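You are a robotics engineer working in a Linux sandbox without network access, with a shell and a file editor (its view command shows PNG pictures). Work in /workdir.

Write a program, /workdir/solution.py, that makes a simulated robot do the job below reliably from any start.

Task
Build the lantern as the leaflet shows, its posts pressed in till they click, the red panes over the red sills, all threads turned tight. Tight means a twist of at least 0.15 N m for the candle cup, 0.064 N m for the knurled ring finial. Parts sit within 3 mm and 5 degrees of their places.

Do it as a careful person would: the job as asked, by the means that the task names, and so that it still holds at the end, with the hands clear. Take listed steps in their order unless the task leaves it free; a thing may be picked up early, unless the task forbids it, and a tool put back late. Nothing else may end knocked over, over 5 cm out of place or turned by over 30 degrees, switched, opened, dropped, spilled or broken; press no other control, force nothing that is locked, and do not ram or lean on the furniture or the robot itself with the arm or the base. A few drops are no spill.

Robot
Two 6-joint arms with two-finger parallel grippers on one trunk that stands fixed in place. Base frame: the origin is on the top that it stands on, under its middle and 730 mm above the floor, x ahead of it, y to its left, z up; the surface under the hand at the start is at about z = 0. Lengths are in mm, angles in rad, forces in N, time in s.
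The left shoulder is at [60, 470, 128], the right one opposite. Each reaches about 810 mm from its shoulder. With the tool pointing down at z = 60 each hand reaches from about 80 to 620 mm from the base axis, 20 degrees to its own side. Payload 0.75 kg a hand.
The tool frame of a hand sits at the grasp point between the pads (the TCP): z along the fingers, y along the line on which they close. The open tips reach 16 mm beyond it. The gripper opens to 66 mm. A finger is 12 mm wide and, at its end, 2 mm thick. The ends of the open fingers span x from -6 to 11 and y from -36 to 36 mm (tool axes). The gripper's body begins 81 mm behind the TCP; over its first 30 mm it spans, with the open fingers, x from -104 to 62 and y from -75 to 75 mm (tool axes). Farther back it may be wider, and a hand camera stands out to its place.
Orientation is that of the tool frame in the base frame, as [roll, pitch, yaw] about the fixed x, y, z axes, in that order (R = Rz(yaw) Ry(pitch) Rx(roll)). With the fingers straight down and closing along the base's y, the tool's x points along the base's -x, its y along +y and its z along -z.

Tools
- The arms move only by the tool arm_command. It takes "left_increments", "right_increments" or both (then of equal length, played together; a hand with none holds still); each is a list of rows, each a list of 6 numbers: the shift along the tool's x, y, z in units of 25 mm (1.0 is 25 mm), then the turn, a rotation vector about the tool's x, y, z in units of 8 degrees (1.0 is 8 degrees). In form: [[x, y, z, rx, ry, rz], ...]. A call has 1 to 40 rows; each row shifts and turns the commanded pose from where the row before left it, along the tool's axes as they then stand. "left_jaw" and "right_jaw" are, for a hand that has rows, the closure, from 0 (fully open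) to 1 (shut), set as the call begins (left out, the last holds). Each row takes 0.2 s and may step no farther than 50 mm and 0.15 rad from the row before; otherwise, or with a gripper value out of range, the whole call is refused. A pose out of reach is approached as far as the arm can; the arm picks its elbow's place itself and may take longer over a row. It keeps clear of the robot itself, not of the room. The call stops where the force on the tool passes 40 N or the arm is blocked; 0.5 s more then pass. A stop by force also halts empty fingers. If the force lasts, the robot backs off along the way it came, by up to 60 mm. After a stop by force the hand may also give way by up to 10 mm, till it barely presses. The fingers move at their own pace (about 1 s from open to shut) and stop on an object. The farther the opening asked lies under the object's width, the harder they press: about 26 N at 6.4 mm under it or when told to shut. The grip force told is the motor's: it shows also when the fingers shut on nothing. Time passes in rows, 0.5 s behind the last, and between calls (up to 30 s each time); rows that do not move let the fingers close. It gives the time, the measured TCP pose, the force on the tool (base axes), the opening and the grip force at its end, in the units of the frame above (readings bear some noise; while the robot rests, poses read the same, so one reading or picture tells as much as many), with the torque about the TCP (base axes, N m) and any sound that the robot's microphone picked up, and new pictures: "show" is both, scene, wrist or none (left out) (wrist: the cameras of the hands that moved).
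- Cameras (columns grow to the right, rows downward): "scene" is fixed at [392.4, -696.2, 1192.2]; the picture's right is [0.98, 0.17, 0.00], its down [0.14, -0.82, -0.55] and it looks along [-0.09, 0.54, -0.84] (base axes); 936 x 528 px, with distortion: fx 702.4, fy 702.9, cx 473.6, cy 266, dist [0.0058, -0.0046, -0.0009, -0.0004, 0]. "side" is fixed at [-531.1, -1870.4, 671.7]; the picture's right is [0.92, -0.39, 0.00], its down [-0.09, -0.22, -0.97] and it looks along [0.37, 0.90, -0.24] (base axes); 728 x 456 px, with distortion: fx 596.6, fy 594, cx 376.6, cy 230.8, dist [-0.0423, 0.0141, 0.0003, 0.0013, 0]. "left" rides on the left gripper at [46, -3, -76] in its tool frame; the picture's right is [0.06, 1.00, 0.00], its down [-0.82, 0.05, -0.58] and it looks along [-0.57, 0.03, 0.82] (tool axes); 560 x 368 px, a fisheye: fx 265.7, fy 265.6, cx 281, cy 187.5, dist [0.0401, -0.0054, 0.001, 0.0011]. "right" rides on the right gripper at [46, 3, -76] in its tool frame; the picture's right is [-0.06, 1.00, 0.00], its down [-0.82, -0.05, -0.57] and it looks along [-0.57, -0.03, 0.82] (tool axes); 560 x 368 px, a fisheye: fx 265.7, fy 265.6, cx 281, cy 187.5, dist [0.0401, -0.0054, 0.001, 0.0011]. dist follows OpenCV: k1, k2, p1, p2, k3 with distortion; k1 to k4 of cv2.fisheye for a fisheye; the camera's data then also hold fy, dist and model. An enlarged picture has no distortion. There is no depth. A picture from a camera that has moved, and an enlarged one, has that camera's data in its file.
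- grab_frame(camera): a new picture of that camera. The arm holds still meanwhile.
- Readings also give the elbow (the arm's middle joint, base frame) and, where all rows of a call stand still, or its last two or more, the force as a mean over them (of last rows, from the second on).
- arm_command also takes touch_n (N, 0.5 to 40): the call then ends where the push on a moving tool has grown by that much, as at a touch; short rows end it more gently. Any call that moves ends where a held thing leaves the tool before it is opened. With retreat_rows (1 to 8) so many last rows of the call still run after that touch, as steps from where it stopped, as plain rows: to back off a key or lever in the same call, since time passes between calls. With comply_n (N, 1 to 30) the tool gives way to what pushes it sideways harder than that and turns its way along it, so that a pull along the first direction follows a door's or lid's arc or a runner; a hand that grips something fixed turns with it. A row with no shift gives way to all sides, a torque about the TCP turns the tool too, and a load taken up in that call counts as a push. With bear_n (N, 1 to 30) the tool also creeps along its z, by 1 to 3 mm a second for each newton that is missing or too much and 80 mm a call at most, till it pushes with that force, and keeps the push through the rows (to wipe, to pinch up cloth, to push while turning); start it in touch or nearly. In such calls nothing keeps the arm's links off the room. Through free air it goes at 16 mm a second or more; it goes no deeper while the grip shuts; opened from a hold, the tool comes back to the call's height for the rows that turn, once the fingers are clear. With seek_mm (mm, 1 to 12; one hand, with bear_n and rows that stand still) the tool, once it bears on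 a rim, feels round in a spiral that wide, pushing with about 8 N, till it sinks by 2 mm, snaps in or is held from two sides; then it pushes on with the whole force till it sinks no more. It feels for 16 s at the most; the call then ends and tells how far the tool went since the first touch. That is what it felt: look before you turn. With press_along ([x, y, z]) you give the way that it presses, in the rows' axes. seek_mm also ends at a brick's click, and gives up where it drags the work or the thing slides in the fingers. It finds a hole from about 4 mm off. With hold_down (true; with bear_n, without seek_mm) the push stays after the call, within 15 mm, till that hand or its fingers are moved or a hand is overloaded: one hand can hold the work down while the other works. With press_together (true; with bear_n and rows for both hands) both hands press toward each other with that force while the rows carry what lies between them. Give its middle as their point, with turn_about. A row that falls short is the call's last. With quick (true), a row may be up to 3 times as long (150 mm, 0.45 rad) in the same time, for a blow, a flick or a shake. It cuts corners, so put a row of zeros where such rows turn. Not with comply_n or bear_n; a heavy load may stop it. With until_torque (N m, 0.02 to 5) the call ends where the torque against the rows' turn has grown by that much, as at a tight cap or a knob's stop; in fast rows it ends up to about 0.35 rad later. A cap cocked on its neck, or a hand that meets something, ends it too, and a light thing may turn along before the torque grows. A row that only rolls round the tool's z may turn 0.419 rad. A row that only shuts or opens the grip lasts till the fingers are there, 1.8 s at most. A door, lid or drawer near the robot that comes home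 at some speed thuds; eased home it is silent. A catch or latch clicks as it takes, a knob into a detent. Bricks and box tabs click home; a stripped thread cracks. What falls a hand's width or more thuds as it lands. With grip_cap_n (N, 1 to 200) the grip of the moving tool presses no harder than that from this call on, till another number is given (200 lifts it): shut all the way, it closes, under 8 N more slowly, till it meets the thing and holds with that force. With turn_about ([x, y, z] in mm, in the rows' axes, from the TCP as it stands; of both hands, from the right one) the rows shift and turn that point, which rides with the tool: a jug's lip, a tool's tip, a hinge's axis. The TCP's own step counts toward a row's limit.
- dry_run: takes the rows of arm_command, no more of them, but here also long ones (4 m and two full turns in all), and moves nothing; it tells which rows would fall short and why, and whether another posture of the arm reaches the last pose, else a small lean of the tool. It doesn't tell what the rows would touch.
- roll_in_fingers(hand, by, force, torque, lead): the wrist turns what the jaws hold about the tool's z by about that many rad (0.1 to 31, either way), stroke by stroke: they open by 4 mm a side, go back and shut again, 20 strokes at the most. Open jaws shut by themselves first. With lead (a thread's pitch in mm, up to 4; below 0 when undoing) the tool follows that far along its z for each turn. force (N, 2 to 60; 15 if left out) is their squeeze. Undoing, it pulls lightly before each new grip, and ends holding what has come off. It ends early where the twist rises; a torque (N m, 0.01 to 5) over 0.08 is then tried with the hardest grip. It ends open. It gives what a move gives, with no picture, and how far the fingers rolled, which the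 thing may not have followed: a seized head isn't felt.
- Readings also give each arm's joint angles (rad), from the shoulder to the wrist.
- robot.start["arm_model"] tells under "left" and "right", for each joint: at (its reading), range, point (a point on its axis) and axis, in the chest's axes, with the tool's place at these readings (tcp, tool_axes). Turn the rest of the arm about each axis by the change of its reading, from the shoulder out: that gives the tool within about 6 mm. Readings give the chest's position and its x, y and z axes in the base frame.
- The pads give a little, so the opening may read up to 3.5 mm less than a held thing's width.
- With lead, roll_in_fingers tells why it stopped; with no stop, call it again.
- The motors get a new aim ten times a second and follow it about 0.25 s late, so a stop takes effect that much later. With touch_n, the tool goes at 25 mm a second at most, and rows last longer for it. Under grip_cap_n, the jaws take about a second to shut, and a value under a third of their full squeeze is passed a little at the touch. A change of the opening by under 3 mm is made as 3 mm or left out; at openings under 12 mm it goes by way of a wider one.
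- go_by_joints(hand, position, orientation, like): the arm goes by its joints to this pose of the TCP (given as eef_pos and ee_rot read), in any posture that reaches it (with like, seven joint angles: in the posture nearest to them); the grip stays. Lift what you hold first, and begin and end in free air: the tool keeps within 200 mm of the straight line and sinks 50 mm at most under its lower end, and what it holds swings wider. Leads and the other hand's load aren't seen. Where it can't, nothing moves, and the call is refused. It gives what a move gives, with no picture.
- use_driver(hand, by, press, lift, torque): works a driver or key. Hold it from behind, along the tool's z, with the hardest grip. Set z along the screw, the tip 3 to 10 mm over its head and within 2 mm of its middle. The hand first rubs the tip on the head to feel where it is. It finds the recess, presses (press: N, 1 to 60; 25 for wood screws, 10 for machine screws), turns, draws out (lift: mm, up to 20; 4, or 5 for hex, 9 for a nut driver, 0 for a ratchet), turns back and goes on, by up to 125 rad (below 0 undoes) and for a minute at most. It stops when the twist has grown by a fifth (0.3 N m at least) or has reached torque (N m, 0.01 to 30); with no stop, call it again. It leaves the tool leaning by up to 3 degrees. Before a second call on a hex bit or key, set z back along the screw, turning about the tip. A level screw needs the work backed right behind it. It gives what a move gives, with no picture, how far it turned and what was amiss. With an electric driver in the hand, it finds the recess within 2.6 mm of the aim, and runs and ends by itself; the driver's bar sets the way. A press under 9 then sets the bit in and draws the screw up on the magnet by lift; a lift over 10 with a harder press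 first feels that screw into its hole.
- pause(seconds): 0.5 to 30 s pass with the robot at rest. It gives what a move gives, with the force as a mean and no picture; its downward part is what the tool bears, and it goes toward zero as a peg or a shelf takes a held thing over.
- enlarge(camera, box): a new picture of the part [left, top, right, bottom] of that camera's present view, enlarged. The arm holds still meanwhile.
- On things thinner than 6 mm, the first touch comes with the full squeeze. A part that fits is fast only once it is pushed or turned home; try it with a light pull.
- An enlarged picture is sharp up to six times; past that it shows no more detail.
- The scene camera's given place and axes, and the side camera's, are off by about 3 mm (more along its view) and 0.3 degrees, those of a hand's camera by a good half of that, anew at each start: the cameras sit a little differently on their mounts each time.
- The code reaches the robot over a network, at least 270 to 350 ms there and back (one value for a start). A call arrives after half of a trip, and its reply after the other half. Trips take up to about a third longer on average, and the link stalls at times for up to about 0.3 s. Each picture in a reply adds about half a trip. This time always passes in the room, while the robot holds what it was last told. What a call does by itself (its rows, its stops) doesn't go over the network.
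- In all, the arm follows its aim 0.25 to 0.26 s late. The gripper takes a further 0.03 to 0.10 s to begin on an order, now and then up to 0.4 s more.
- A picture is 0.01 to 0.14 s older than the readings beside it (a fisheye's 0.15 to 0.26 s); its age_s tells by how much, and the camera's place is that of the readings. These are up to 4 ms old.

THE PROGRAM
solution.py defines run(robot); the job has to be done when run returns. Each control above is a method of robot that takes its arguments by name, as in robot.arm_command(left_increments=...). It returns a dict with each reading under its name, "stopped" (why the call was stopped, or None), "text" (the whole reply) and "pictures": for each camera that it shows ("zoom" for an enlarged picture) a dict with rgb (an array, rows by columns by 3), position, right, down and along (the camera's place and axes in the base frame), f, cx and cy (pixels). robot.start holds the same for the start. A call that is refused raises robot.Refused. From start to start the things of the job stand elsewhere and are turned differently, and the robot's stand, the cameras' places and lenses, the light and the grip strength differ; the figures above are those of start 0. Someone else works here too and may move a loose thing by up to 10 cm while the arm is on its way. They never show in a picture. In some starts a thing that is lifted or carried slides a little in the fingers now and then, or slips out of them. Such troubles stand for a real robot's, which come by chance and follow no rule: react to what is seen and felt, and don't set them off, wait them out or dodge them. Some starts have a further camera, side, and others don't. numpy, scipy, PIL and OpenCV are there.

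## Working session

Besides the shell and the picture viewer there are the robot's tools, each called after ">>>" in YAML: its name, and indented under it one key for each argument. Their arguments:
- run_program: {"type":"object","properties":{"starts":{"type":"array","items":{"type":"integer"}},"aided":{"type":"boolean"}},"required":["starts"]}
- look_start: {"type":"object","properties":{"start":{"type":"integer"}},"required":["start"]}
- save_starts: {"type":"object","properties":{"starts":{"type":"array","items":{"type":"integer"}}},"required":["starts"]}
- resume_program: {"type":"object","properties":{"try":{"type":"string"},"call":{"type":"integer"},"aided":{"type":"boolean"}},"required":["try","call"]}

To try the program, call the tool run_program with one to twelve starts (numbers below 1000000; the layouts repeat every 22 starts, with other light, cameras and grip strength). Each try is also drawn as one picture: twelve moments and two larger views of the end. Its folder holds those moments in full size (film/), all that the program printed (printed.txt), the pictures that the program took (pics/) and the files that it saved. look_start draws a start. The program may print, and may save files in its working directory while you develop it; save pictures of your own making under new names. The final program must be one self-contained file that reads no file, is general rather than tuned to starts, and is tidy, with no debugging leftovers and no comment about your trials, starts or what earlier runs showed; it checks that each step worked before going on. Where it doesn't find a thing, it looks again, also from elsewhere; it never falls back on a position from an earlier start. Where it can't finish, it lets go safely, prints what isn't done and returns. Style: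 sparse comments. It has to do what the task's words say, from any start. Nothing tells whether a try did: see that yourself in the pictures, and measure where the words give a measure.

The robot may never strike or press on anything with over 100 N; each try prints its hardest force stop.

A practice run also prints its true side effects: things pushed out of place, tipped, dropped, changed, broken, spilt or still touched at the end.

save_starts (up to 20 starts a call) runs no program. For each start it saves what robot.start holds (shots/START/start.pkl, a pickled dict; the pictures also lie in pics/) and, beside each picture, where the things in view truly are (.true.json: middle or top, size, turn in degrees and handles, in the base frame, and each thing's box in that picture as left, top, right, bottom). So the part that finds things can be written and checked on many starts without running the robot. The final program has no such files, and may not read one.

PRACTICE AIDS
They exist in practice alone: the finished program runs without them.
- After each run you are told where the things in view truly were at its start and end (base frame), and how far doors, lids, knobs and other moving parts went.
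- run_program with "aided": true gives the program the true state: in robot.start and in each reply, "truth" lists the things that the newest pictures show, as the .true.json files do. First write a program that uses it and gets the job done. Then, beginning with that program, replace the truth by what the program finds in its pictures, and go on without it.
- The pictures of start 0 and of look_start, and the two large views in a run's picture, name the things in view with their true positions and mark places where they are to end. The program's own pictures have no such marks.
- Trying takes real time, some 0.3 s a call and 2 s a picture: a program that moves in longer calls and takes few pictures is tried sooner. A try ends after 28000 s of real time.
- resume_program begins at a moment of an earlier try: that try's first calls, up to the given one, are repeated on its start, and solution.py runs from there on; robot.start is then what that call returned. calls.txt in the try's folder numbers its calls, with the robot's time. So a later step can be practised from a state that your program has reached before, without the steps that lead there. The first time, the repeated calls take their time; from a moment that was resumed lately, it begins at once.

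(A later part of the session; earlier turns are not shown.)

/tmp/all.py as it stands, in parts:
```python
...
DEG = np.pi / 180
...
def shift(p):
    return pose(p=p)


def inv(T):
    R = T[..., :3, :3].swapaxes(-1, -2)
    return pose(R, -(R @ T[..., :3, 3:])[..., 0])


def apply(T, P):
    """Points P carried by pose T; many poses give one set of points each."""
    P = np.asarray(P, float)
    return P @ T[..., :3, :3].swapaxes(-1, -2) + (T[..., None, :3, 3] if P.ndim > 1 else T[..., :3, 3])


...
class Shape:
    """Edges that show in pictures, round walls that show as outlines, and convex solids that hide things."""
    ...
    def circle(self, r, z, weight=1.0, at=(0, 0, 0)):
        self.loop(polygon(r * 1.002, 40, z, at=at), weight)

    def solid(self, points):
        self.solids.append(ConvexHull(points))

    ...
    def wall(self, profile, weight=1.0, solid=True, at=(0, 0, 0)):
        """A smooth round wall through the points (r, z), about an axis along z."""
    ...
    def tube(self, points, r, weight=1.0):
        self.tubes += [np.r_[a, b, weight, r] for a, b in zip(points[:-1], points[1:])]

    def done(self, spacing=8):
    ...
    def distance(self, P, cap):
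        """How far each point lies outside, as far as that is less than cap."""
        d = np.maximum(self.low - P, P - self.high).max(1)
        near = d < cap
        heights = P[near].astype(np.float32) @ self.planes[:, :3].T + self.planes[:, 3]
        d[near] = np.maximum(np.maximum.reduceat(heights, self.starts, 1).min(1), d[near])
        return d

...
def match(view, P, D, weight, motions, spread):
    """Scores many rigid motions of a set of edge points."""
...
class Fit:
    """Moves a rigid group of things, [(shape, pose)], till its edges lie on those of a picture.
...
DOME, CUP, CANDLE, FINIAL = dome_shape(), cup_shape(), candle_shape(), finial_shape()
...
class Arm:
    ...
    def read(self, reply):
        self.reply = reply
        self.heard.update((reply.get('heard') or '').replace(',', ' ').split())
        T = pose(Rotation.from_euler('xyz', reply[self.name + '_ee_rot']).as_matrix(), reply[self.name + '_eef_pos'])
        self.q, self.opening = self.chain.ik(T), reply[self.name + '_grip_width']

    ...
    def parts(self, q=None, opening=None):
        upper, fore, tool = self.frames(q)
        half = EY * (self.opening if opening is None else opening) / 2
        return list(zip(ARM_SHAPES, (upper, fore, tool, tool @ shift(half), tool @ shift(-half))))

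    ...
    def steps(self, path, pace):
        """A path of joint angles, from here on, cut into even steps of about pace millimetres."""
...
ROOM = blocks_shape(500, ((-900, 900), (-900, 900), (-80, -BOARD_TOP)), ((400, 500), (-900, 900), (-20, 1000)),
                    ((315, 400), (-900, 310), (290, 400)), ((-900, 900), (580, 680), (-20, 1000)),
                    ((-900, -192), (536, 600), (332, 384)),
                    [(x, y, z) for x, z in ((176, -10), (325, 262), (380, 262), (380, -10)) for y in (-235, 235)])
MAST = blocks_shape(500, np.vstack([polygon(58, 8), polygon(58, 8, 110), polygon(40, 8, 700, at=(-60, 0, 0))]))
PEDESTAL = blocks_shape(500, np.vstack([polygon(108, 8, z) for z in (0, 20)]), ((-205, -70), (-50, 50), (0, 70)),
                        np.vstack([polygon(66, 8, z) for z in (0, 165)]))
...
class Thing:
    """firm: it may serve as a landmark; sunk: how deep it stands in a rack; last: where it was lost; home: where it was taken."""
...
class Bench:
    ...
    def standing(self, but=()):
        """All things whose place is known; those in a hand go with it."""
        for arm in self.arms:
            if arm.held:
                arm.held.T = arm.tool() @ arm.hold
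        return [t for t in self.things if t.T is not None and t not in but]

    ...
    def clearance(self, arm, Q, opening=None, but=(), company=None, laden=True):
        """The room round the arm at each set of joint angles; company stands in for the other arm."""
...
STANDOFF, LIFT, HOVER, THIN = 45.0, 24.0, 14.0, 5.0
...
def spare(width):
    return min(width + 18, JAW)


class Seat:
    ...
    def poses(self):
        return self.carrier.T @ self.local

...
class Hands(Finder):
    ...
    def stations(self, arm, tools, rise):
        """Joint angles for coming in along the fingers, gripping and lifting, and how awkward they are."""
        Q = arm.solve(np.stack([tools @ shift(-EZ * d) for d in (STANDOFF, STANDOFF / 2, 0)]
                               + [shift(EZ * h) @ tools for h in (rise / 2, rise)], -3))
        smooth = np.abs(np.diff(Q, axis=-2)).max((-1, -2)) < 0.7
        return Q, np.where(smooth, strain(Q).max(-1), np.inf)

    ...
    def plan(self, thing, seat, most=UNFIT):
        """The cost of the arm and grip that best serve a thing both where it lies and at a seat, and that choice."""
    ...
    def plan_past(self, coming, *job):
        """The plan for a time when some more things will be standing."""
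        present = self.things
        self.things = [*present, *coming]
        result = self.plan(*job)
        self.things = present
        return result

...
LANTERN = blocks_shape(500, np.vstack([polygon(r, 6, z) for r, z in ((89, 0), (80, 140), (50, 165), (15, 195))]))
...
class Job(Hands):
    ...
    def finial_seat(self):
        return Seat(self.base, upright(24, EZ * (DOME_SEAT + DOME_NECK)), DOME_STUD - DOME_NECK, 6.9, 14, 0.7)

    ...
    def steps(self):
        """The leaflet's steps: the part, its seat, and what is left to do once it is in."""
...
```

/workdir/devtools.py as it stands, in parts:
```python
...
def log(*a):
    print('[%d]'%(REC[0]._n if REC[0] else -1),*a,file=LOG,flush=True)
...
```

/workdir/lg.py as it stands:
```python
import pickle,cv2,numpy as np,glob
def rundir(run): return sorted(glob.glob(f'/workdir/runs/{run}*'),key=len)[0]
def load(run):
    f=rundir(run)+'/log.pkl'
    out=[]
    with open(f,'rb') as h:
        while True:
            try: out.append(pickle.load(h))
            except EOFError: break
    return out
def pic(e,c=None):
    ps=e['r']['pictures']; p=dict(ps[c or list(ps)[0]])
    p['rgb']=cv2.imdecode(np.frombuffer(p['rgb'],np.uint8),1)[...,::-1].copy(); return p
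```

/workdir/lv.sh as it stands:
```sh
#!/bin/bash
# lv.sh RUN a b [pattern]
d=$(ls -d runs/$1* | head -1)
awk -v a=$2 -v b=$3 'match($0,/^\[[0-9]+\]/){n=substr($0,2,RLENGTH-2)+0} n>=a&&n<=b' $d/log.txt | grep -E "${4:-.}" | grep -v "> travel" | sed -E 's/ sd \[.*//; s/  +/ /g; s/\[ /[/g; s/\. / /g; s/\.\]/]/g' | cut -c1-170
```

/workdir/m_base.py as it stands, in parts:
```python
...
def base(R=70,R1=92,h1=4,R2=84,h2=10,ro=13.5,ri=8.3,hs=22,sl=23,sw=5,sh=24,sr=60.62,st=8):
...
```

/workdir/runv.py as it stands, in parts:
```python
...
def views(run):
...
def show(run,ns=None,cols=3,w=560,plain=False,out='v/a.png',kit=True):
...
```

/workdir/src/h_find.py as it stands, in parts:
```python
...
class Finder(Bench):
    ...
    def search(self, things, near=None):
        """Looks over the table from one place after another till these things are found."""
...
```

View /workdir/v/a.png

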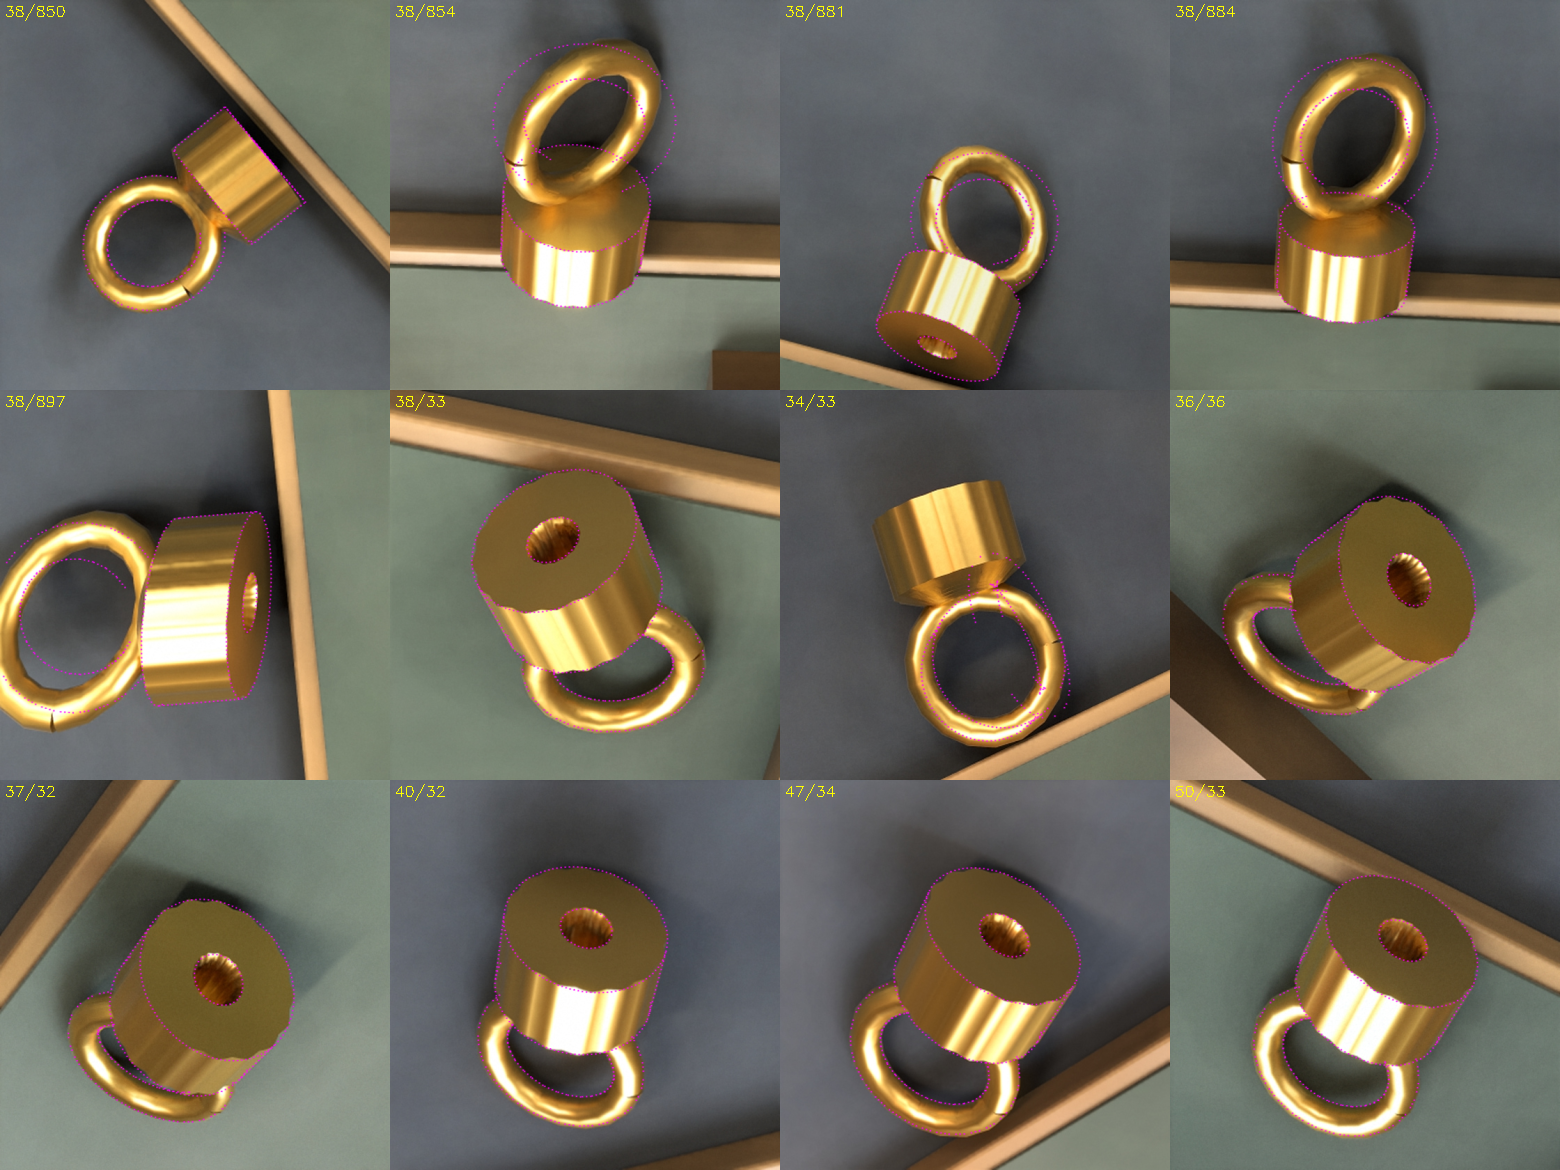

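```bash
cd /workdir && export OMP_NUM_THREADS=1 OPENBLAS_NUM_THREADS=1 && python - <<'EOF'
from runv import *
S=[]
for r,ns in ((38,[33]),(36,[36]),(37,[32]),(40,[32]),(47,[34]),(50,[33]),(35,[33]),(39,[36]),(45,[39]),(46,[35]),(51,[30])):
    V=views('018_start%d'%r)
    for n,v in V.items():
        f=[f for f in v.fits if f[0] is FINIAL]
        if v.zoom and f and max(x[2] for x in f)>.5 and (n<60 or max(x[2] for x in f)>.75):
            if n<60:
                k=.5; v.rgb=cv2.resize(v.rgb,None,fx=k,fy=k,interpolation=cv2.INTER_AREA); v.size=np.array(v.rgb.shape[1::-1]); v.f=v.f*k; v.c=(v.c+.5)*k-.5
            S.append((v,max(f,key=lambda x:x[2])[1]))
pickle.dump([(v.__dict__|{'things':None,'fits':None,'blockers':[]},T) for v,T in S],open('/tmp/fin.pkl','wb'))
print(len(S))
def make(R=11.8,r=2.4,z=27.9,k=12.1,h=13):
    s = Shape()
    s.wall([(k, 0), (k, h)])
    s.wall([(k, h), (4, 16)], 0)
    for rr, zz in ((k, 0), (k, h), (3.8, 0)): s.circle(rr, zz)
    a = np.linspace(-60, 240, 25) * DEG
    loop = np.c_[R * np.cos(a), 0 * a, z + R * np.sin(a)]
    s.tube(loop, r, 1)
    for ends in zip(loop[:-3:3], loop[3::3]): s.solid(np.vstack([p + 1.6 * np.r_[np.eye(3), -np.eye(3)] for p in ends]))
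    return s.done()
def sc(p):
    sh=make(**p); F=[Fit(v,[(sh,T)],shift(T[:3,3]),(1,1,1,.03,.03,.03),search=False,effort=0) for v,T in S]; return np.mean([f.score for f in F]),F
p=dict(R=11.8,r=2.4,z=27.9,k=12.1,h=13); best=sc(p)[0]; print(best)
for d in (.15,.15,.07):
    for key in p:
        for s in (-d,d):
            q={**p,key:round(p[key]+s,2)}; v=sc(q)[0]
            if v>best: best,p=v,q; break
    print(best,p)
print(np.array([(f.score,f.proof) for f in sc(p)[1]]).T)
EOF
```

```text
50
0.80698156
0.81259274 {'R': 11.8, 'r': 2.55, 'z': 27.75, 'k': 12.1, 'h': 12.85}
0.81259274 {'R': 11.8, 'r': 2.55, 'z': 27.75, 'k': 12.1, 'h': 12.85}
0.8185809 {'R': 11.8, 'r': 2.48, 'z': 27.68, 'k': 12.03, 'h': 12.85}
[[0.75 0.81 0.74 0.87 0.88 0.86 0.79 0.9  0.83 0.86 0.89 0.88 0.83 0.84 0.93 0.8  0.81 0.84 0.76 0.82 0.73 0.76 0.9  0.76 0.78 0.88 0.65 0.78 0.78 0.86 0.77 0.7  0.67 0.85 0.88 0.9  0.85 0.92 0.83
  0.72 0.9  0.88 0.84 0.81 0.73 0.74 0.77 0.85 0.89 0.87]
 [0.58 0.76 0.57 0.8  0.8  0.79 0.64 0.77 0.73 0.71 0.82 0.64 0.59 0.5  0.81 0.65 0.66 0.62 0.57 0.67 0.65 0.65 0.76 0.68 0.61 0.72 0.48 0.63 0.59 0.76 0.58 0.56 0.55 0.75 0.79 0.74 0.78 0.77 0.72
  0.56 0.76 0.81 0.61 0.54 0.4  0.41 0.53 0.76 0.81 0.8 ]]
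```

```bash
cd /workdir && export OMP_NUM_THREADS=1 && ./lv.sh 018_start50 240 258 | head -24;  ./lv.sh 018_start50 655 680 | grep -vE "fit |look " | head -30; python - <<'EOF'
from lg import *
L=load('018_start50')
for n in (246,247,248,249,257):
    print(n,[l for l in L[n]['r']['text'].split('\n') if not l.startswith(('left','chest','clock','right_c','right_t','right_g'))])
EOF
```

```text
[240] look left 0.83/0.72 corr [-0.5 -0.2 1.3 0.1 0.2 -0.3]
[240] =track [-0 -0 0 0 0 -0]
[240] < mount cpu 17.3
[240] CHECKPOINT candle cup cpu 88 real 1912 rss 219
[240] STEP 1 candle
[240] > mount 
[240] > face_wick candle
[240] > vantage right 
[242] look right 0.93/0.72 corr [-0.3 1 0.4 -0.2 0 -0.1]
[243] fit CANDLE score 0.73/0.38 n 255 x [-1.2 0.7 -0.5 -0.4 -1.1 1 ]
[243] fit WICK score 1.00/0.00 n 10 x [-0 0 -0 -0 0 0.1]
[243] fit CANDLE score 0.73/0.39 n 255 x [-0.8 0.7 -0.4 0.6 1.4 -0.4]
[243] fit WICK score 0.18/0.00 n 12 x [0 -0.2 0.1 0 0.1 0.2]
[243] > take candle right 
[243] > approach candle right 
[245] look right 0.90/0.47 corr [-0.1 -0.2 0.2 0 -0 -0.1]
[245] fit CANDLE score 0.93/0.72 n 77 x [0.7 -0.4 0.7 -0 -0.6 -0.1]
[247] look right 0.91/0.43 corr [-0.3 -0.1 -0.1 -0 0 0 ]
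[247] fit CANDLE score 0.92/0.73 n 82 x [-0.1 0.1 0.1 0 -0.2 -0 ]
[249] ! trouble in take the right arm fell short
[249] ! trouble in mount the right arm fell short
[249] > free left
[250] =grip left (66.0,) 65.7
[250] > withdraw left
[661] settle calls 7 left [-1.7 -0 0.7 0.4 -0.3 0.6]
[661] > vantage left 
[663] SEEN brass pane [-2.3 41.7 111.5 12.8 -0.3 3.9] +- [1.1 8.8 6.6] from [-0.1 0.9 -0.4] F [-0 -1 -2]
[672] settle calls 7 left [-1.7 -0 3.3 0 0.5 -0.1]
[672] > vantage left 
[674] SEEN brass pane [2.5 -29.9 121.4 -14.7 -1.6 -1.2] +- [0.4 0.5 0.5] from [-0.7 0.5 -0.5] F [-0 -1 -2]
[674] ! trouble in line_up the right arm cannot reach there
[674] ! trouble in insert the right arm cannot reach there
[674] ! trouble in mount the right arm cannot reach there
[674] > free left
[674] > free right
[675] =grip right (0,) 1.2
[675] > track left
[676] =track [-0 0 0 0 0 -0]
[676] > mount 
[676] > insert right 
[676] > bring right 
[676] ! trouble in bring the brass pane cannot be put in as it is held
[676] ! trouble in insert the brass pane cannot be put in as it is held
[676] ! trouble in mount the brass pane cannot be put in as it is held
[676] > free left
[676] > free right
[677] =grip right (0,) 1.2
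[677] > track left
[678] =track [-0 0 0 0 0 -0]
[678] > put_aside right
[678] > set_down right 
[678] > insert right 
[678] > bring right 
[679] > line_up right 
246 ['right_eef_pos: [107.3, -322.9, 47.9]', 'right_ee_rot: [2.838, -0.483, -0.007]', 'right_joint angles: [1.766, -0.182, 0.0, 2.562, -0.412, 1.215, -1.059]', 'right_elbow: [58.9, -466.0, 434.1]', "right hand out of reach, approached as far as the arm can: row 3 (row 3: the arm would meet the robot's body; short by 7.0 mm and 0.017 rad)", "right joints allow a turn about the tool's z of: [0.524, -1.92]"]
247 ['taken']
248 ['right_eef_pos: [107.0, -323.2, 47.5]', 'right_ee_rot: [2.841, -0.483, -0.011]', 'right_joint angles: [1.768, -0.182, 0.0, 2.564, -0.412, 1.213, -1.054]', 'right_elbow: [58.9, -466.0, 434.1]', "right hand out of reach, approached as far as the arm can: row 2 (row 2: the arm would meet the robot's body; short by 8.0 mm and 0.017 rad)", "right joints allow a turn about the tool's z of: [0.524, -1.92]"]
249 ['right_eef_pos: [107.4, -323.7, 47.0]', 'right_ee_rot: [2.84, -0.485, -0.009]', 'right_joint angles: [1.768, -0.182, 0.0, 2.566, -0.414, 1.211, -1.052]', 'right_elbow: [59.0, -464.9, 434.1]', "right hand out of reach, approached as far as the arm can: row 2 (row 2: the arm would meet the robot's body; short by 4.0 mm and 0.0 rad)", "right joints allow a turn about the tool's z of: [0.524, -1.92]"]
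257 ['right_eef_pos: [88.9, -318.4, 68.1]', 'right_ee_rot: [2.807, -0.541, 0.044]', 'right_joint angles: [1.892, -0.18, 0.0, 2.499, -0.398, 1.349, -1.007]', 'right_elbow: [59.2, -466.1, 434.0]', "right hand out of reach, approached as far as the arm can: row 2 (row 2: the arm would meet the robot's body; short by 3.0 mm and 0.017 rad)", "right joints allow a turn about the tool's z of: [4.014, -1.92]"]
```

```bash
cd /workdir && export OMP_NUM_THREADS=1 && ./lv.sh 018_start50 625 675 "PANE|SEEN|=take|enters|STEP" | cut -c1-130; echo;  ./lv.sh 018_start50 676 935 "SEEN|=take|enters|STEP|trouble in (mount|set_down)|> put_aside" | cut -c1-110 | head -50
```

```text
[626] fit PANE score 0.92/0.62 n 201 x [0.9 0.7 -1.4 0.1 0.3 0.3]
[626] SEEN red pane [-0.8 0.4 115.7 0.8 0.3 0.1] +- [0.5 0.2 0.5] from [0.7 0.2 -0.7] F [-1 -0 1]
[631] fit PANE score 0.92/0.60 n 203 x [1.1 0.4 -1.6 0.1 0.2 0.2]
[631] SEEN red pane [0.4 -0 114.9 0.9 0.1 0 ] +- [0.5 0.2 0.5] from [0.7 0.2 -0.7] F [-1 -1 -1]
[633] fit PANE score 0.84/0.56 n 232 x [1.5 0.2 -1.3 -0.1 0.4 0 ]
[633] SEEN red pane [0.1 0.6 95.2 -0.9 -0.8 0.1] +- [0.6 0.3 0.7] from [0.6 0.2 -0.7] F [-0 -1 0]
[635] fit PANE score 0.92/0.69 n 193 x [1.5 -0.1 -1.7 -0.3 0.1 -0 ]
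[635] SEEN red pane [-0.4 0.6 79.5 0.1 -0.1 0.1] +- [0.7 0.4 0.9] from [0.6 0.2 -0.7] F [4 6 2]
[635] =enters red pane True
[639] fit PANE score 0.99/0.46 n 78 x [0.8 -0.1 -1.3 -0.2 0.5 -0.5]
[640] STEP 13 brass pane
[642] fit PANE score 0.67/0.28 n 60 x [-0.2 -0.3 0.1 0.4 -2.7 1.8]
[645] fit PANE score 0.75/0.30 n 84 x [0.4 0.2 0.1 -0.3 -0.1 -1.3]
[649] =take brass pane right lean 40 w 1.2 hold [0.6 0 0.1 0 -0.1 0 ]
[654] fit PANE score 0.89/0.55 n 183 x [2.9 4 -2.9 3.4 -0.6 -0.6]
[654] SEEN brass pane [0.3 -5.3 120.3 -3.4 0.8 -0.3] +- [1.5 1.2 1.2] from [-0.7 0.5 -0.5] F [4 9 2]
[663] fit PANE score 0.70/0.03 n 178 x [-0.6 -2.7 -1.3 1.2 0.3 0.6]
[663] fit PANE score 0.98/0.00 n 142 x [2.9 -44.1 -2.1 -12.7 0.1 3.5]
[663] SEEN brass pane [-2.3 41.7 111.5 12.8 -0.3 3.9] +- [1.1 8.8 6.6] from [-0.1 0.9 -0.4] F [-0 -1 -2]
[674] fit PANE score 0.76/0.62 n 202 x [-2.5 31.9 7.9 13.8 1 -2.6]
[674] SEEN brass pane [2.5 -29.9 121.4 -14.7 -1.6 -1.2] +- [0.4 0.5 0.5] from [-0.7 0.5 -0.5] F [-0 -1 -2]

[676] ! trouble in mount the brass pane cannot be put in as it is held
[678] > put_aside right
[682] SEEN brass pane [10.7 5.4 38.8 1 -1.9 -0.4] +- [1.4 1.8 1.3] from [0.5 -0.7 -0.5] F [1 -0 2]
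[687] SEEN brass pane [2.6 0.7 24.1 1.3 0.5 1.4] +- [0.3 0.7 0.6] from [0.1 -0.9 -0.5] F [-2 0 0]
[692] SEEN brass pane [2.8 1.6 23.5 -0.7 -0.2 -0.2] +- [0.4 0.4 0.4] from [0.6 -0.6 -0.5] F [3 0 -3]
[695] SEEN brass pane [2.9 0.2 23.7 -0.1 -0.6 -0.6] +- [0.4 0.4 0.4] from [0.6 -0.6 -0.5] F [2 1 -1]
[698] SEEN brass pane [1.3 0.4 19.3 -0.7 0.4 -1.3] +- [0.6 0.6 0.5] from [0.6 -0.6 -0.5] F [-3 -4 7]
[698] =enters brass pane False
[701] SEEN brass pane [2.9 -0.2 23.9 -1.3 -0.8 -1.6] +- [1.4 1.3 1.2] from [0.6 -0.6 -0.5] F [4 1 -1]
[705] SEEN brass pane [-0.1 1.7 23.6 -0.7 -1.1 -0.7] +- [0.4 0.7 0.5] from [0.3 -0.8 -0.5] F [-1 -1 0]
[711] SEEN brass pane [2.1 0.7 23.9 0.3 -0.9 -0.5] +- [0.5 0.5 0.3] from [0.7 -0.6 -0.3] F [1 0 -1]
[713] SEEN brass pane [0.5 0.7 19.6 0.1 0.1 -1.2] +- [0.7 0.6 0.9] from [0.7 -0.6 -0.3] F [-3 -4 9]
[713] =enters brass pane False
[716] SEEN brass pane [2.4 0.1 23.6 -0.5 -1.6 -0.7] +- [1.6 1.3 0.7] from [0.7 -0.6 -0.3] F [3 -1 -1]
[723] SEEN brass pane [5.5 -12.8 22 -1.7 -1.2 -0.4] +- [2.1 6.2 3.6] from [0.3 -0.8 -0.5] F [-1 0 1]
[729] SEEN brass pane [-0.7 12.5 31.9 2.3 0.5 0.3] +- [0.5 0.6 0.4] from [0.8 -0.6 -0.3] F [1 -1 -1]
[733] SEEN brass pane [2.7 -0.6 24.6 -0 -0.3 0.3] +- [0.6 0.5 0.3] from [0.7 -0.6 -0.3] F [-3 -1 2]
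[735] SEEN brass pane [3.8 -0.4 24.2 -0.2 0.2 -0.5] +- [0.7 0.7 0.4] from [0.7 -0.6 -0.3] F [-6 -5 14]
[735] =enters brass pane False
[738] SEEN brass pane [3.5 0.1 23.8 -0.3 -0.8 -0.1] +- [1.6 1.3 0.7] from [0.7 -0.6 -0.3] F [4 1 0]
[743] ! trouble in set_down the brass pane cannot be seen at its place
[744] ! trouble in set_down the brass pane cannot be put in as it is held
[745] ! trouble in set_down the brass pane cannot be put in as it is held
[746] ! trouble in set_down the brass pane cannot be put in as it is held
[747] ! trouble in set_down the brass pane cannot be put in as it is held
[753] SEEN brass pane [2.8 1.5 113.4 1.4 1.1 -0.1] +- [1.4 1.2 1.1] from [-0.7 0.6 -0.5] F [-2 -6 -4]
[757] SEEN brass pane [-1.8 37.6 114.2 12.9 0.1 3.6] +- [1.2 8.6 6.5] from [-0.1 0.9 -0.4] F [-4 -9 -4]
[766] SEEN brass pane [2.3 -30 123.7 -14.9 -1.5 -0.8] +- [0.4 0.5 0.5] from [-0.7 0.5 -0.5] F [1 2 -0]
[766] ! trouble in mount the right arm cannot reach there
[768] ! trouble in mount the brass pane cannot be put in as it is held
[770] > put_aside right
[774] SEEN brass pane [6.9 5.1 36.5 1.5 -1.5 -0.6] +- [1.3 1.7 1.3] from [0.5 -0.7 -0.5] F [1 0 2]
[779] SEEN brass pane [3.8 -0.8 23.8 0.8 -0 1.4] +- [0.3 0.7 0.6] from [0.1 -0.9 -0.5] F [-2 0 0]
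[785] SEEN brass pane [5.2 -4.2 21.5 -3.2 -2.1 -2.4] +- [2.3 3.6 2.3] from [0.5 -0.7 -0.5] F [1 1 -2]
[792] ! trouble in set_down the brass pane cannot be seen at its place
[793] ! trouble in set_down the brass pane cannot be put in as it is held
[794] ! trouble in set_down the brass pane cannot be put in as it is held
[795] ! trouble in set_down the brass pane cannot be put in as it is held
[796] ! trouble in set_down the brass pane cannot be put in as it is held
[797] ! trouble in mount the brass pane cannot be put in as it is held
[799] ! trouble in mount the brass pane cannot be put in as it is held
[801] > put_aside right
[805] SEEN brass pane [4.2 -1.9 27.9 -1.7 -0.9 -1.3] +- [2.6 3.7 2.6] from [0.5 -0.7 -0.5] F [-1 0 -4]
[808] SEEN brass pane [-8.5 -6.6 22.6 -1 2.2 0.9] +- [1.5 6.6 3.5] from [-0.2 -0.9 -0.5] F [-2 -0 0]
[812] SEEN brass pane [6.6 16.5 33.9 2.5 -1.1 0.7] +- [0.3 0.5 0.4] from [0.5 -0.7 -0.5] F [-2 0 -0]
[816] SEEN brass pane [2.9 0.1 24.3 -0 -0.2 0.3] +- [0.3 0.5 0.4] from [0.5 -0.7 -0.5] F [-0 0 -2]
[821] SEEN brass pane [-1.2 -18.7 18.2 -5 1.9 0.2] +- [1.6 7.4 3.7] from [-0.2 -0.9 -0.5] F [-4 -4 9]
[821] =enters brass pane False
[825] SEEN brass pane [7.7 -5.8 20.9 -0.5 -1.4 0.5] +- [2.8 3.6 2.9] from [0.5 -0.7 -0.5] F [3 0 -2]
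[834] SEEN brass pane [-0.3 5.5 27.8 -0.3 0 -0.4] +- [0.2 0.6 0.4] from [-0.2 -0.9 -0.5] F [1 -0 -2]
```

```bash
cd /workdir && cat > st.py <<'EOF'
import re,glob,sys,numpy as np
rows=[]
for d in sorted(glob.glob('runs/%s*'%sys.argv[1])):
    S=[];tk=''
    for l in open(d+'/log.txt'):
        m=re.match(r'\[(\d+)\] +SEEN ([a-z ]+) \[(.*?)\] \+- \[(.*?)\] from \[(.*?)\] F \[(.*?)\]',l)
        if m: S.append([int(m[1])]+[np.array(m[k].split(),float) for k in (3,4,5,6)])
        m=re.match(r'\[(\d+)\] +=take ([a-z ]+) (left|right) lean (\d+) w (\d+)',l)
        if m: tk=m[3][0]+m[4]+('e' if int(m[5])>50 else '')
        m=re.match(r'\[(\d+)\] +=enters ([a-z ]+) (True|False)',l)
        if m and re.search(sys.argv[2],m[2]):
            k=max(i for i,s in enumerate(S[:-1]) if s[1][2]>float(sys.argv[3])) if any(s[1][2]>float(sys.argv[3]) for s in S[:-1]) else None
            if k is not None: rows.append((d[-2:],m[2][0],tk,m[3][0],S[k],S[k+1:]))
        if m: S=[]
f=lambda a:' '.join('%g'%x for x in a)
for r in rows:
    if len(sys.argv)<5 or r[3]==sys.argv[4]: print(r[0],r[4][0],r[1],r[2],r[3],'[',f(r[4][1]),'] sx',r[4][2][0],'from',f(r[4][3]),*['-> %s F %s'%(f(s[1][:3]),f(s[4])) for s in r[5]])
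EOF
python st.py 018 pane 111.5 F
```

```text
34 608 b r50 F [ 0.3 -0 114.8 -0.2 0.3 -0.3 ] sx 0.3 from -0.3 0.8 -0.5 -> 1.2 -1.1 102.9 F -2 -8 1
35 467 r l30 F [ -0.1 -0.1 113.7 -0.3 0.3 0.1 ] sx 0.5 from 0.8 0.3 -0.5 -> -1.6 -1.5 99.3 F -3 3 4
35 608 b r60 F [ 0 0 115.9 -0.2 -0.5 0 ] sx 0.4 from -0.7 0.5 -0.5 -> 1.1 -1.3 102.8 F -2 -2 5
35 635 b r60 F [ 0.3 -0.2 115 -0 -0.3 -0.2 ] sx 0.5 from -0.8 0.3 -0.5 -> 1.4 -1.1 98.2 F -3 -8 0
35 717 b r50 F [ -0.5 0.3 114.5 0.4 0.1 0.5 ] sx 0.4 from 0.4 -0.7 -0.5 -> 1.2 1.5 99.3 F -6 -9 -1
36 559 r l50 F [ 0.3 -0.2 116.4 -0.3 0.2 0.4 ] sx 0.6 from 0.8 -0.4 -0.5 -> -0.2 -1.2 99.2 F -2 2 4
36 641 r r20 F [ -0.6 0.3 113.6 -0.2 0.5 0.1 ] sx 0.4 from 0.7 0.5 -0.5 -> -0.7 0.6 98.7 F 1 1 1
36 719 b r40 F [ 0.4 0.2 114.7 -0.3 -0.4 0 ] sx 0.5 from -0.7 0.5 -0.5 -> 2 -0.7 101.9 F -2 1 8
36 747 b r40 F [ 0.2 -0.2 114.6 -0.6 -0.8 -0.1 ] sx 0.5 from -0.7 0.5 -0.5 -> 0.8 -2 99.3 F -3 -4 1
36 761 b r40 F [ -1 -0.3 116.3 -0.4 -0.7 0.1 ] sx 0.5 from -0.7 0.5 -0.5 -> -0.6 -1.5 99.3 F -2 -3 2
36 784 b r40 F [ 0.5 -0.9 114 -0.3 -0.5 0 ] sx 0.5 from -0.7 0.5 -0.5 -> 1 -2.1 99.8 F -3 -8 -0
36 861 b r40 F [ 0.5 0.3 114.4 0.6 0 0.2 ] sx 0.3 from 0.2 -0.8 -0.5 -> 2.3 0.2 98.5 F -4 -6 0
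37 774 b r50 F [ -0 0.7 115.5 0.1 0.8 -0.5 ] sx 0.3 from -0.5 0.7 -0.5 -> -3.2 3.8 92.5 F -2 -1 -0
37 874 b r40 F [ 0.6 -0.6 115.1 -0 -0.2 -0.6 ] sx 0.4 from 0.4 -0.8 -0.5 -> 0.8 0.7 97.9 F -2 -1 1 -> 0.4 0.7 87.7 F 4 5 1
37 889 b r40 F [ 0.3 -0.1 114.3 0.1 -0.5 -0.5 ] sx 0.4 from 0.4 -0.8 -0.5 -> 0.4 1 98.5 F -2 -2 1
38 506 r l30 F [ -0.3 0 114 0.2 0 0.8 ] sx 0.5 from 0.8 -0.4 -0.5 -> -2.1 -2.2 101.3 F -2 0 4
38 516 r l30 F [ 0.5 -0.1 113.6 -0.8 0.2 -0.2 ] sx 0.5 from 0.8 0.2 -0.5 -> 1.3 -1.2 98.4 F -2 1 2
39 519 b l60 F [ 0.1 0.4 115 -0.8 0.4 0.2 ] sx 0.5 from -0.6 -0.7 -0.5 -> 0.1 1.7 100.4 F -2 4 3
39 611 b r60 F [ -0.4 0.5 113.4 0.3 -0.2 -0.2 ] sx 0.4 from -0.4 0.8 -0.5 -> 0 -1.8 100.6 F -1 -4 1
40 490 r l40 F [ 0.1 -0.1 114.5 -0.3 0.2 0.2 ] sx 0.5 from 0.8 0.3 -0.5 -> 0.9 -1.1 98.7 F -3 2 2
40 497 r l40 F [ -0.3 0.1 114.3 -0.1 0.1 0.1 ] sx 0.6 from 0.8 -0.4 -0.5 -> -0.8 -1.1 98.6 F -3 3 4
40 504 r l40 F [ -0.6 -0.3 113.6 0 0.1 0.2 ] sx 0.6 from 0.8 0.3 -0.5 -> -1.4 -1.4 99.2 F -0 0 1
40 511 r l40 F [ 1.5 -0.4 115.2 -0.2 -0.2 0.4 ] sx 0.6 from 0.8 -0.3 -0.5 -> 2.5 -2.5 102.4 F -2 1 6
40 690 b r40 F [ 0.2 -0.1 115.6 -0.3 0.3 0.5 ] sx 0.4 from 0.4 -0.7 -0.5 -> 1.4 1.1 98.5 F -1 -3 0
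45 605 r l50 F [ 0.6 -0.2 115.7 -0 -0.4 -0 ] sx 0.6 from 0.8 0.2 -0.5 -> 1 -1 98.6 F -2 2 3
46 693 b r50 F [ -0.4 -0.3 116.9 0.3 -0.1 0.4 ] sx 0.4 from 0.5 -0.7 -0.5 -> 1.9 1.1 98.3 F -3 -3 1
47 669 r r20 F [ 0.5 -0.1 115.7 0.5 0.7 -0.3 ] sx 0.5 from 0.6 0.6 -0.5 -> -1.2 1.3 98.4 F -4 -3 3
47 804 r r20 F [ -0.4 0.3 113.3 -1.1 -0 -0.1 ] sx 0.2 from 0.1 0.9 -0.5 -> -1.7 -1 98 F -1 -3 1
47 847 b r40 F [ 0 -0.2 115.1 -0.1 0 0 ] sx 0.4 from 0.5 -0.7 -0.5 -> 0.2 0.2 99.2 F -3 -3 -2
50 674 b r40 F [ 2.5 -29.9 121.4 -14.7 -1.6 -1.2 ] sx 0.4 from -0.7 0.5 -0.5 -> 10.7 5.4 38.8 F 1 -0 2 -> 2.6 0.7 24.1 F -2 0 0 -> 2.8 1.6 23.5 F 3 0 -3 -> 2.9 0.2 23.7 F 2 1 -1 -> 1.3 0.4 19.3 F -3 -4 7
50 766 b r40 F [ 2.3 -30 123.7 -14.9 -1.5 -0.8 ] sx 0.4 from -0.7 0.5 -0.5 -> 6.9 5.1 36.5 F 1 0 2 -> 3.8 -0.8 23.8 F -2 0 0 -> 5.2 -4.2 21.5 F 1 1 -2 -> 4.2 -1.9 27.9 F -1 0 -4 -> -8.5 -6.6 22.6 F -2 -0 0 -> 6.6 16.5 33.9 F -2 0 -0 -> 2.9 0.1 24.3 F -0 0 -2 -> -1.2 -18.7 18.2 F -4 -4 9
51 369 r l40 F [ 0.3 0.1 115.5 -0.2 0.5 0.4 ] sx 0.5 from 0.8 -0.4 -0.5 -> -0.7 -1.2 99.5 F -4 2 4
51 379 r l40 F [ 0.5 0.3 114.6 -0.7 0.3 -0.2 ] sx 0.6 from 0.8 0.2 -0.5 -> -0.5 -1.5 99.1 F -4 3 2
51 550 b r50 F [ 0.5 -0.4 116.4 0.4 -0.1 -0.1 ] sx 0.4 from 0.4 -0.8 -0.5 -> 5.6 -2.4 88.6 F -4 -5 -1
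51 595 b r50 F [ -0 0.3 116.9 0.2 0.1 -0.2 ] sx 0.3 from -0.2 -0.8 -0.5 -> 1.6 0.3 98.9 F -4 -5 2
51 605 b r50 F [ 0.4 -1 115 0.1 -0 0.9 ] sx 0.4 from 0.4 -0.8 -0.5 -> 5.6 -3.7 90.2 F -4 -4 -1
51 649 b r50 F [ 0.7 0.6 115.8 0.2 -0.5 0.5 ] sx 0.4 from 0.6 -0.6 -0.5 -> 1.5 1.5 102.9 F -6 -6 2
```

```bash
cd /workdir && python st.py 018 post 11.5 F; python st.py 018 cup 8 F; python st.py 018 'ring|dome|candle$' 8 F;  ./lv.sh 018_start47 385 412 "SEEN|=take|enters|STEP|trouble in (mount)|> put_aside|!!|sight_in|guess|> (travel|bring|line_up|lower|lay_out)" | cut -c1-120; echo; ./lv.sh 018_start47 872 945 "RING|SEEN|=take|enters|STEP|trouble in (mount)|> put_aside|!!|=sight_in|guess|> (bring|lower|lay_out|let_go)" | cut -c1-120 | head -40
```

```text
37 408 p l20 F [ -0.1 0.4 15.2 -0 0.2 0.2 ] sx 0.4 from 0.3 0.8 -0.5 -> -1.1 0.9 10.9 F -3 6 0
37 413 p l20 F [ 0.4 0.7 16.7 -0.1 0.4 0.4 ] sx 0.4 from 0.3 0.8 -0.5 -> -0.1 0.2 9.8 F -2 1 0
37 424 p l20 F [ 0.1 -0.9 14 -0.1 0.1 -0.3 ] sx 0.4 from 0.3 0.8 -0.5 -> 0.3 -0.1 10 F -4 6 -2
37 430 p l20 F [ 0.5 -0.4 14.1 0.1 0.3 -0.3 ] sx 0.4 from 0.3 0.8 -0.5 -> 0.6 -0.6 11.5 F 1 -1 1
37 534 p l20 F [ -0.2 -1 15.2 -0.5 0 0.1 ] sx 0.5 from 0.4 0.6 -0.7 -> -0.1 -0.8 10.2 F -1 3 3
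40 269 p l20 F [ 0.7 0.1 16.2 0 -0.1 0.1 ] sx 0.9 from 0.8 0.3 -0.5 -> 0.4 0.5 9.6 F -3 4 0
47 416 p l20 F [ 0.2 -0.3 15.5 -0.3 -0.4 0.2 ] sx 0.5 from 0.5 0.6 -0.7 -> -0.1 0.4 9.3 F 2 -3 3
51 153 p l20 F [ 0.4 0.2 12.9 -0.4 -0.3 0 ] sx 0.4 from 0.3 0.8 -0.5 -> 0.1 -0 9.6 F -1 1 1
51 159 p l20 F [ -0.1 1 13 -0.1 -0.1 -0.1 ] sx 0.4 from 0.3 0.8 -0.5 -> -0.7 -0 10.2 F -2 2 2
51 175 p l20 F [ 0.2 -1.6 14.1 -0.7 -0.6 -0 ] sx 0.4 from 0.3 0.8 -0.5 -> -0 -0.1 9.7 F -1 0 2
51 189 p l20 F [ 0.3 0.5 14 -0.2 -0.5 -0.1 ] sx 0.4 from 0.3 0.8 -0.5 -> -0.4 0.4 10.2 F -1 1 -0
51 197 p l20 F [ -1.1 -1.1 13.9 -0.8 -0.3 -0.1 ] sx 0.4 from 0.3 0.8 -0.5 -> -0.1 0.1 9.3 F -3 2 -1
51 278 p l20 F [ -0.2 -0.3 15.1 -0 -0.1 -0.1 ] sx 0.3 from 0.2 0.9 -0.5 -> -0.6 0.3 10.1 F -1 2 2
51 285 p l20 F [ -0.6 -0.9 16.7 -0.2 0 -0.1 ] sx 0.7 from 0.6 0.6 -0.5 -> -0.5 0.1 10 F -0 2 1
36 104 c l30 F [ 1 -0.7 13.5 -0.8 -0.6 0 ] sx 0.5 from 0.9 0.2 -0.5 -> 1.6 -1.3 7.4 F -4 6 1
45 74 c l10 F [ 0.7 -0.9 11.2 0.1 0.1 0 ] sx 0.5 from 0.8 0.4 -0.5 -> 1.4 -1.6 7.5 F 0 -0 2
45 84 c l10 F [ 0.5 -0.6 11.9 0.1 -0 0 ] sx 0.3 from 0 0.7 -0.7 -> 0.3 -0.2 6.3 F -2 4 0
45 95 c l10 F [ 0.6 -0.9 11.3 0.3 0.1 0 ] sx 0.4 from 0.8 0.4 -0.5 -> 0.1 -0.6 5.9 F -1 2 1
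45 122 c l10 F [ 1.3 0.1 12.9 -0 -0.1 0 ] sx 0.3 from 0.7 0.6 -0.5 -> 0.8 0.7 6.2 F -1 0 2
47 84 c l20 F [ 0.6 -0.8 13.3 -0.6 -0.5 0 ] sx 0.3 from 0.6 0.5 -0.7 -> -0.7 1.1 6.4 F -1 1 2
38 262 c r20 F [ 0.6 0.7 19.7 -0.1 -0.4 0 ] sx 0.2 from 0.2 -0.7 -0.7 -> 0.5 1.5 12.9 F -1 -5 2
40 744 c l0 F [ 0.1 1 11.5 0.2 0.1 0.1 ] sx 0.2 from 0.2 0.8 -0.5 -> 0.4 0.1 7.7 F -1 1 -2
40 752 c l0 F [ -0.2 0.5 15.1 -0.5 0.1 0.2 ] sx 0.2 from -0.2 0.8 -0.5 -> 0.8 -1 7.5 F 0 -1 -0
47 962 d l30 F [ 0.5 -0.2 12.4 0.1 -0.1 0.4 ] sx 0.3 from 0.5 0.7 -0.5 -> 3.6 0.7 6.8 F -4 6 0
47 973 d l30 F [ -0.2 0.7 11.7 0.1 -0.4 0.1 ] sx 0.7 from 0.8 0.3 -0.5 -> 1.9 -1.1 5.2 F -1 4 -1
[385] STEP 4 post
[393] !! left stopped: stopped in row 7 (left hand): the held thing left the tool; the commanded pose is now the measure
[393] ! trouble in mount the left arm was stopped in row 7 (left hand): the held thing left the tool; the commanded pose
[397] > sight_in post 
[399] =sight_in post True [-0.3 -0.2 0.1 0 -0 0 ]
[408] =take post left lean 20 w 17.5 hold [-0.5 -0.6 -0.4 0.5 -0 0.1]
[408] > bring left 
[409] > line_up left 
[412] SEEN post [-2 -0.3 23.1 0.2 0.2 -0.3] +- [0.6 0.7 0.8] from [0.5 0.6 -0.7] F [-7 6 -3]

[872] STEP 14 crown ring
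[875] fit RING score 0.96/0.89 n 240 x [0.1 -1.2 0.5 0.3 0.1 0.1]
[877] fit RING score 0.97/0.93 n 260 x [-0.4 0.1 -0.2 0 0 -0.2]
[881] fit RING score 0.96/0.91 n 233 x [0.3 -0.1 0.2 -0.4 0.1 0.1]
[881] =take crown ring left lean 0 w 11.4 hold [0.3 0.2 -0.2 0.3 -0.1 -0.1]
[881] > bring left 
[881] ! trouble in mount the crown ring cannot be put in as it is held
[885] > bring left 
[885] ! trouble in mount the crown ring cannot be put in as it is held
[889] > put_aside left
[889] > bring left 
[891] fit RING score 0.97/0.91 n 234 x [0 0.1 -0.3 0.1 -0.2 -0 ]
[893] fit RING score 0.98/0.93 n 231 x [0 0 -0.1 0.1 -0 0 ]
[894] > let_go left 
[898] fit RING score 0.91/0.85 n 282 x [-0.3 -0.6 -0.5 0.2 -0.1 -0.1]
[900] fit RING score 0.89/0.85 n 293 x [0.1 -0.2 -0.2 0.1 -0.1 0 ]
[904] fit RING score 0.87/0.77 n 254 x [-0 -0.2 -0.5 -0.1 0.4 -0.2]
[904] =take crown ring left lean 10 w 11.4 hold [0 0.1 1.2 0.3 0.1 0.2]
[904] > bring left 
[905] !! left stopped: stopped in row 7 (left hand): the held thing left the tool; the commanded pose is now the measure
[905] ! trouble in mount the left arm was stopped in row 7 (left hand): the held thing left the tool; the commanded pose
[913] fit RING score 0.39/0.35 n 627 x [-4 -0.1 -0.8 -0.7 -0.2 -2.6]
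[913] =sight_in crown ring False False
[914] guesses crown ring 0.90/0.95[470, 150, 15] 0.90/0.94[470, 151, 15]
[915] guesses crown ring 0.91/0.94[470, 150, 15] 0.90/0.94[470, 150, 15]
[917] guesses crown ring 0.90/0.94[470, 150, 15] 0.89/0.93[470, 150, 15]
[919] fit RING score 0.91/0.86 n 288 x [0 1.1 0.3 -0.1 0.7 -0.1]
[922] fit RING score 0.92/0.87 n 268 x [-0.1 0.1 -0.2 -0.1 -0.1 -0.1]
[928] fit RING score 0.94/0.86 n 222 x [0.3 -0.1 0.2 -0.5 0.3 -0.1]
[928] =take crown ring left lean 10 w 11.4 hold [1.1 0.2 0.8 0.5 -0.2 -0 ]
[928] > bring left 
[930] fit RING score 0.80/0.72 n 223 x [-0.1 0.2 -0.5 -0.3 -0.3 -0.2]
[932] fit RING score 0.91/0.86 n 398 x [-0.4 -0 -0 1 0.2 0.2]
[932] SEEN crown ring [-0.5 -0.3 21 1 0.7 -0.4] +- [0.6 0.8 0.6] from [0.5 0.7 -0.5] F [6 -8 1]
[935] fit RING score 0.90/0.86 n 405 x [0 -0.1 -0 0.4 0.2 0.2]
[935] SEEN crown ring [-0.5 0.1 12.8 -0.5 -0.1 -0 ] +- [0.6 0.7 0.6] from [0.5 0.7 -0.5] F [4 -8 1]
[936] fit RING score 0.91/0.86 n 406 x [0.1 -0.1 -0.1 0.2 0.1 0.2]
[936] SEEN crown ring [-0.5 0.1 12.8 -0.5 -0 0 ] +- [0.6 0.7 0.6] from [0.5 0.7 -0.5] F [4 -8 1]
[937] fit RING score 0.91/0.84 n 405 x [0.1 -0.1 -0.1 0.2 0.1 0.2]
[937] SEEN crown ring [-0.5 0.1 12.8 -0.5 0 0 ] +- [0.5 0.7 0.6] from [0.5 0.7 -0.5] F [4 -8 1]
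```

```bash
cd /workdir && export OMP_NUM_THREADS=1 OPENBLAS_NUM_THREADS=1 && cat >> dev.py <<'EOF'
def restore(run,n):
    import io,zlib,base64
    class L(pickle.Unpickler):
        def persistent_load(s,name): return None if name=='REC[0]' else eval(name)
    return L(io.BytesIO(zlib.decompress(base64.b64decode(open(rundir(run)+'/cp_%d.txt'%n).read())))).load()
def why(j,arm,q,opening,but):
    out=[]
    obs=[(t.name,t.shape,t.T) for t in j.standing(but)]+[('room',ROOM,j.things[0].T),('mast',MAST,np.eye(4))]+[('ped',PEDESTAL,a.foot) for a in j.arms]
    for pn,(s,T) in zip(('up','fore','palm','f1','f2'),arm.parts(q,opening)):
        for name,sh,U in obs:
            if name=='ped' and pn in('up','fore'): continue
            out.append((round(float(sh.distance(apply(inv(U)@T,s.points),80).min()),1),pn,name))
    return sorted(out)[:2]
EOF
ls runs/018_start39 runs/018_start51 | tr '\n' ' '; ./lv.sh 018_start51 20 48 "cup|FOUND" | head; python - <<'EOF'
from runv import *
j=restore('018_start47',872); j.sort_sills=lambda:None; seats=list(j.steps()); ring=j.loose[1]; seat=seats[14][1]; c,ch=j.plan(ring,seat); arm,G,w=ch
Q,b=j.stations(arm,seat.poses@G,seat.rise); print(c,b)
for k in np.flatnonzero(np.isfinite(b)): print(Q[k,[0,2,4]],j.clearance(arm,Q[k],spare(w),[ring],[],False))
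j=restore('018_start39',757); j.sort_sills=lambda:None; f=j.finial; print(f.centre,f.T[:3,2],j.base.T[:3,3])
j0=restore('018_start39',48); c,ch=j0.plan_past([Thing('lantern', LANTERN, j0.base.T)],j0.finial,j0.finial_seat()); print(c,ch[0].name,ch[1])
arm=j.arms[ch[0].name=='right']; Q,b=j.stations(arm,f.T@ch[1],LIFT); print(b,[why(j,arm,q,42,[f]) for q in Q])
show('018_start51',[n for n,v in views('018_start51').items() if n<46 and v.zoom and any(f[0] is CUP and f[2]>.6 for f in v.fits)],2,500)
EOF
```

```text
runs/018_start39: calls.txt cp_235.txt cp_272.txt cp_302.txt cp_334.txt cp_363.txt cp_394.txt cp_430.txt cp_461.txt cp_48.txt cp_496.txt cp_545.txt cp_584.txt cp_630.txt cp_672.txt cp_708.txt cp_733.txt cp_758.txt cp_769.txt film film.png fits.pkl log.pkl log.txt pics printed.txt solution.py  runs/018_start51: calls.txt cp_133.txt cp_224.txt cp_262.txt cp_310.txt cp_343.txt cp_411.txt cp_441.txt cp_47.txt cp_470.txt cp_502.txt cp_533.txt cp_54.txt cp_670.txt cp_697.txt cp_721.txt cp_86.txt cp_987.txt film film.png fits.pkl log.pkl log.txt pics printed.txt solution.py [21] guesses candle cup 0.48/0.80[219, 461, 17] 0.38/0.46[196, 100, 18]
[22] guesses candle cup 0.87/0.97[220, 462, 18] 0.86/0.96[220, 462, 18]
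[23] guesses candle cup 0.18/0.46[176, 107, 19] 0.13/0.39[198, 97, 16]
[25] > confirm left candle cup 
[27] guesses candle cup 0.86/0.96[220, 462, 18] 0.85/0.96[220, 462, 18]
[47] FOUND dome (array([507., 456., 61]), 0)
[47] FOUND crown ring (array([464., 228., 15]), 0)
[47] FOUND candle (array([207., -373., 23]), 1)
[47] FOUND candle cup (array([220., 462., 18]), 46)
[47] FOUND finial (array([182., 91., 11]), 104)
9.26263898931142 [ inf 2.84  inf  inf  inf  inf]
[[-0.96  0.84  0.52 -0.01  1.75 -1.32]
 [-0.96  0.81  0.73 -0.01  1.58 -1.32]
 [-0.96  0.81  0.64 -0.01  1.66 -1.32]] [41.5  24.   13.68 15.   24.5 ]Traceback (most recent call last):
  File "<stdin>", line 5, in <module>
  File "/workdir/dev.py", line 65, in restore
    return L(io.BytesIO(zlib.decompress(base64.b64decode(open(rundir(run)+'/cp_%d.txt'%n).read())))).load()
                                                         ~~~~^^^^^^^^^^^^^^^^^^^^^^^^^^^^
FileNotFoundError: [Errno 2] No such file or directory: '/workdir/runs/018_start39/cp_757.txt'
```

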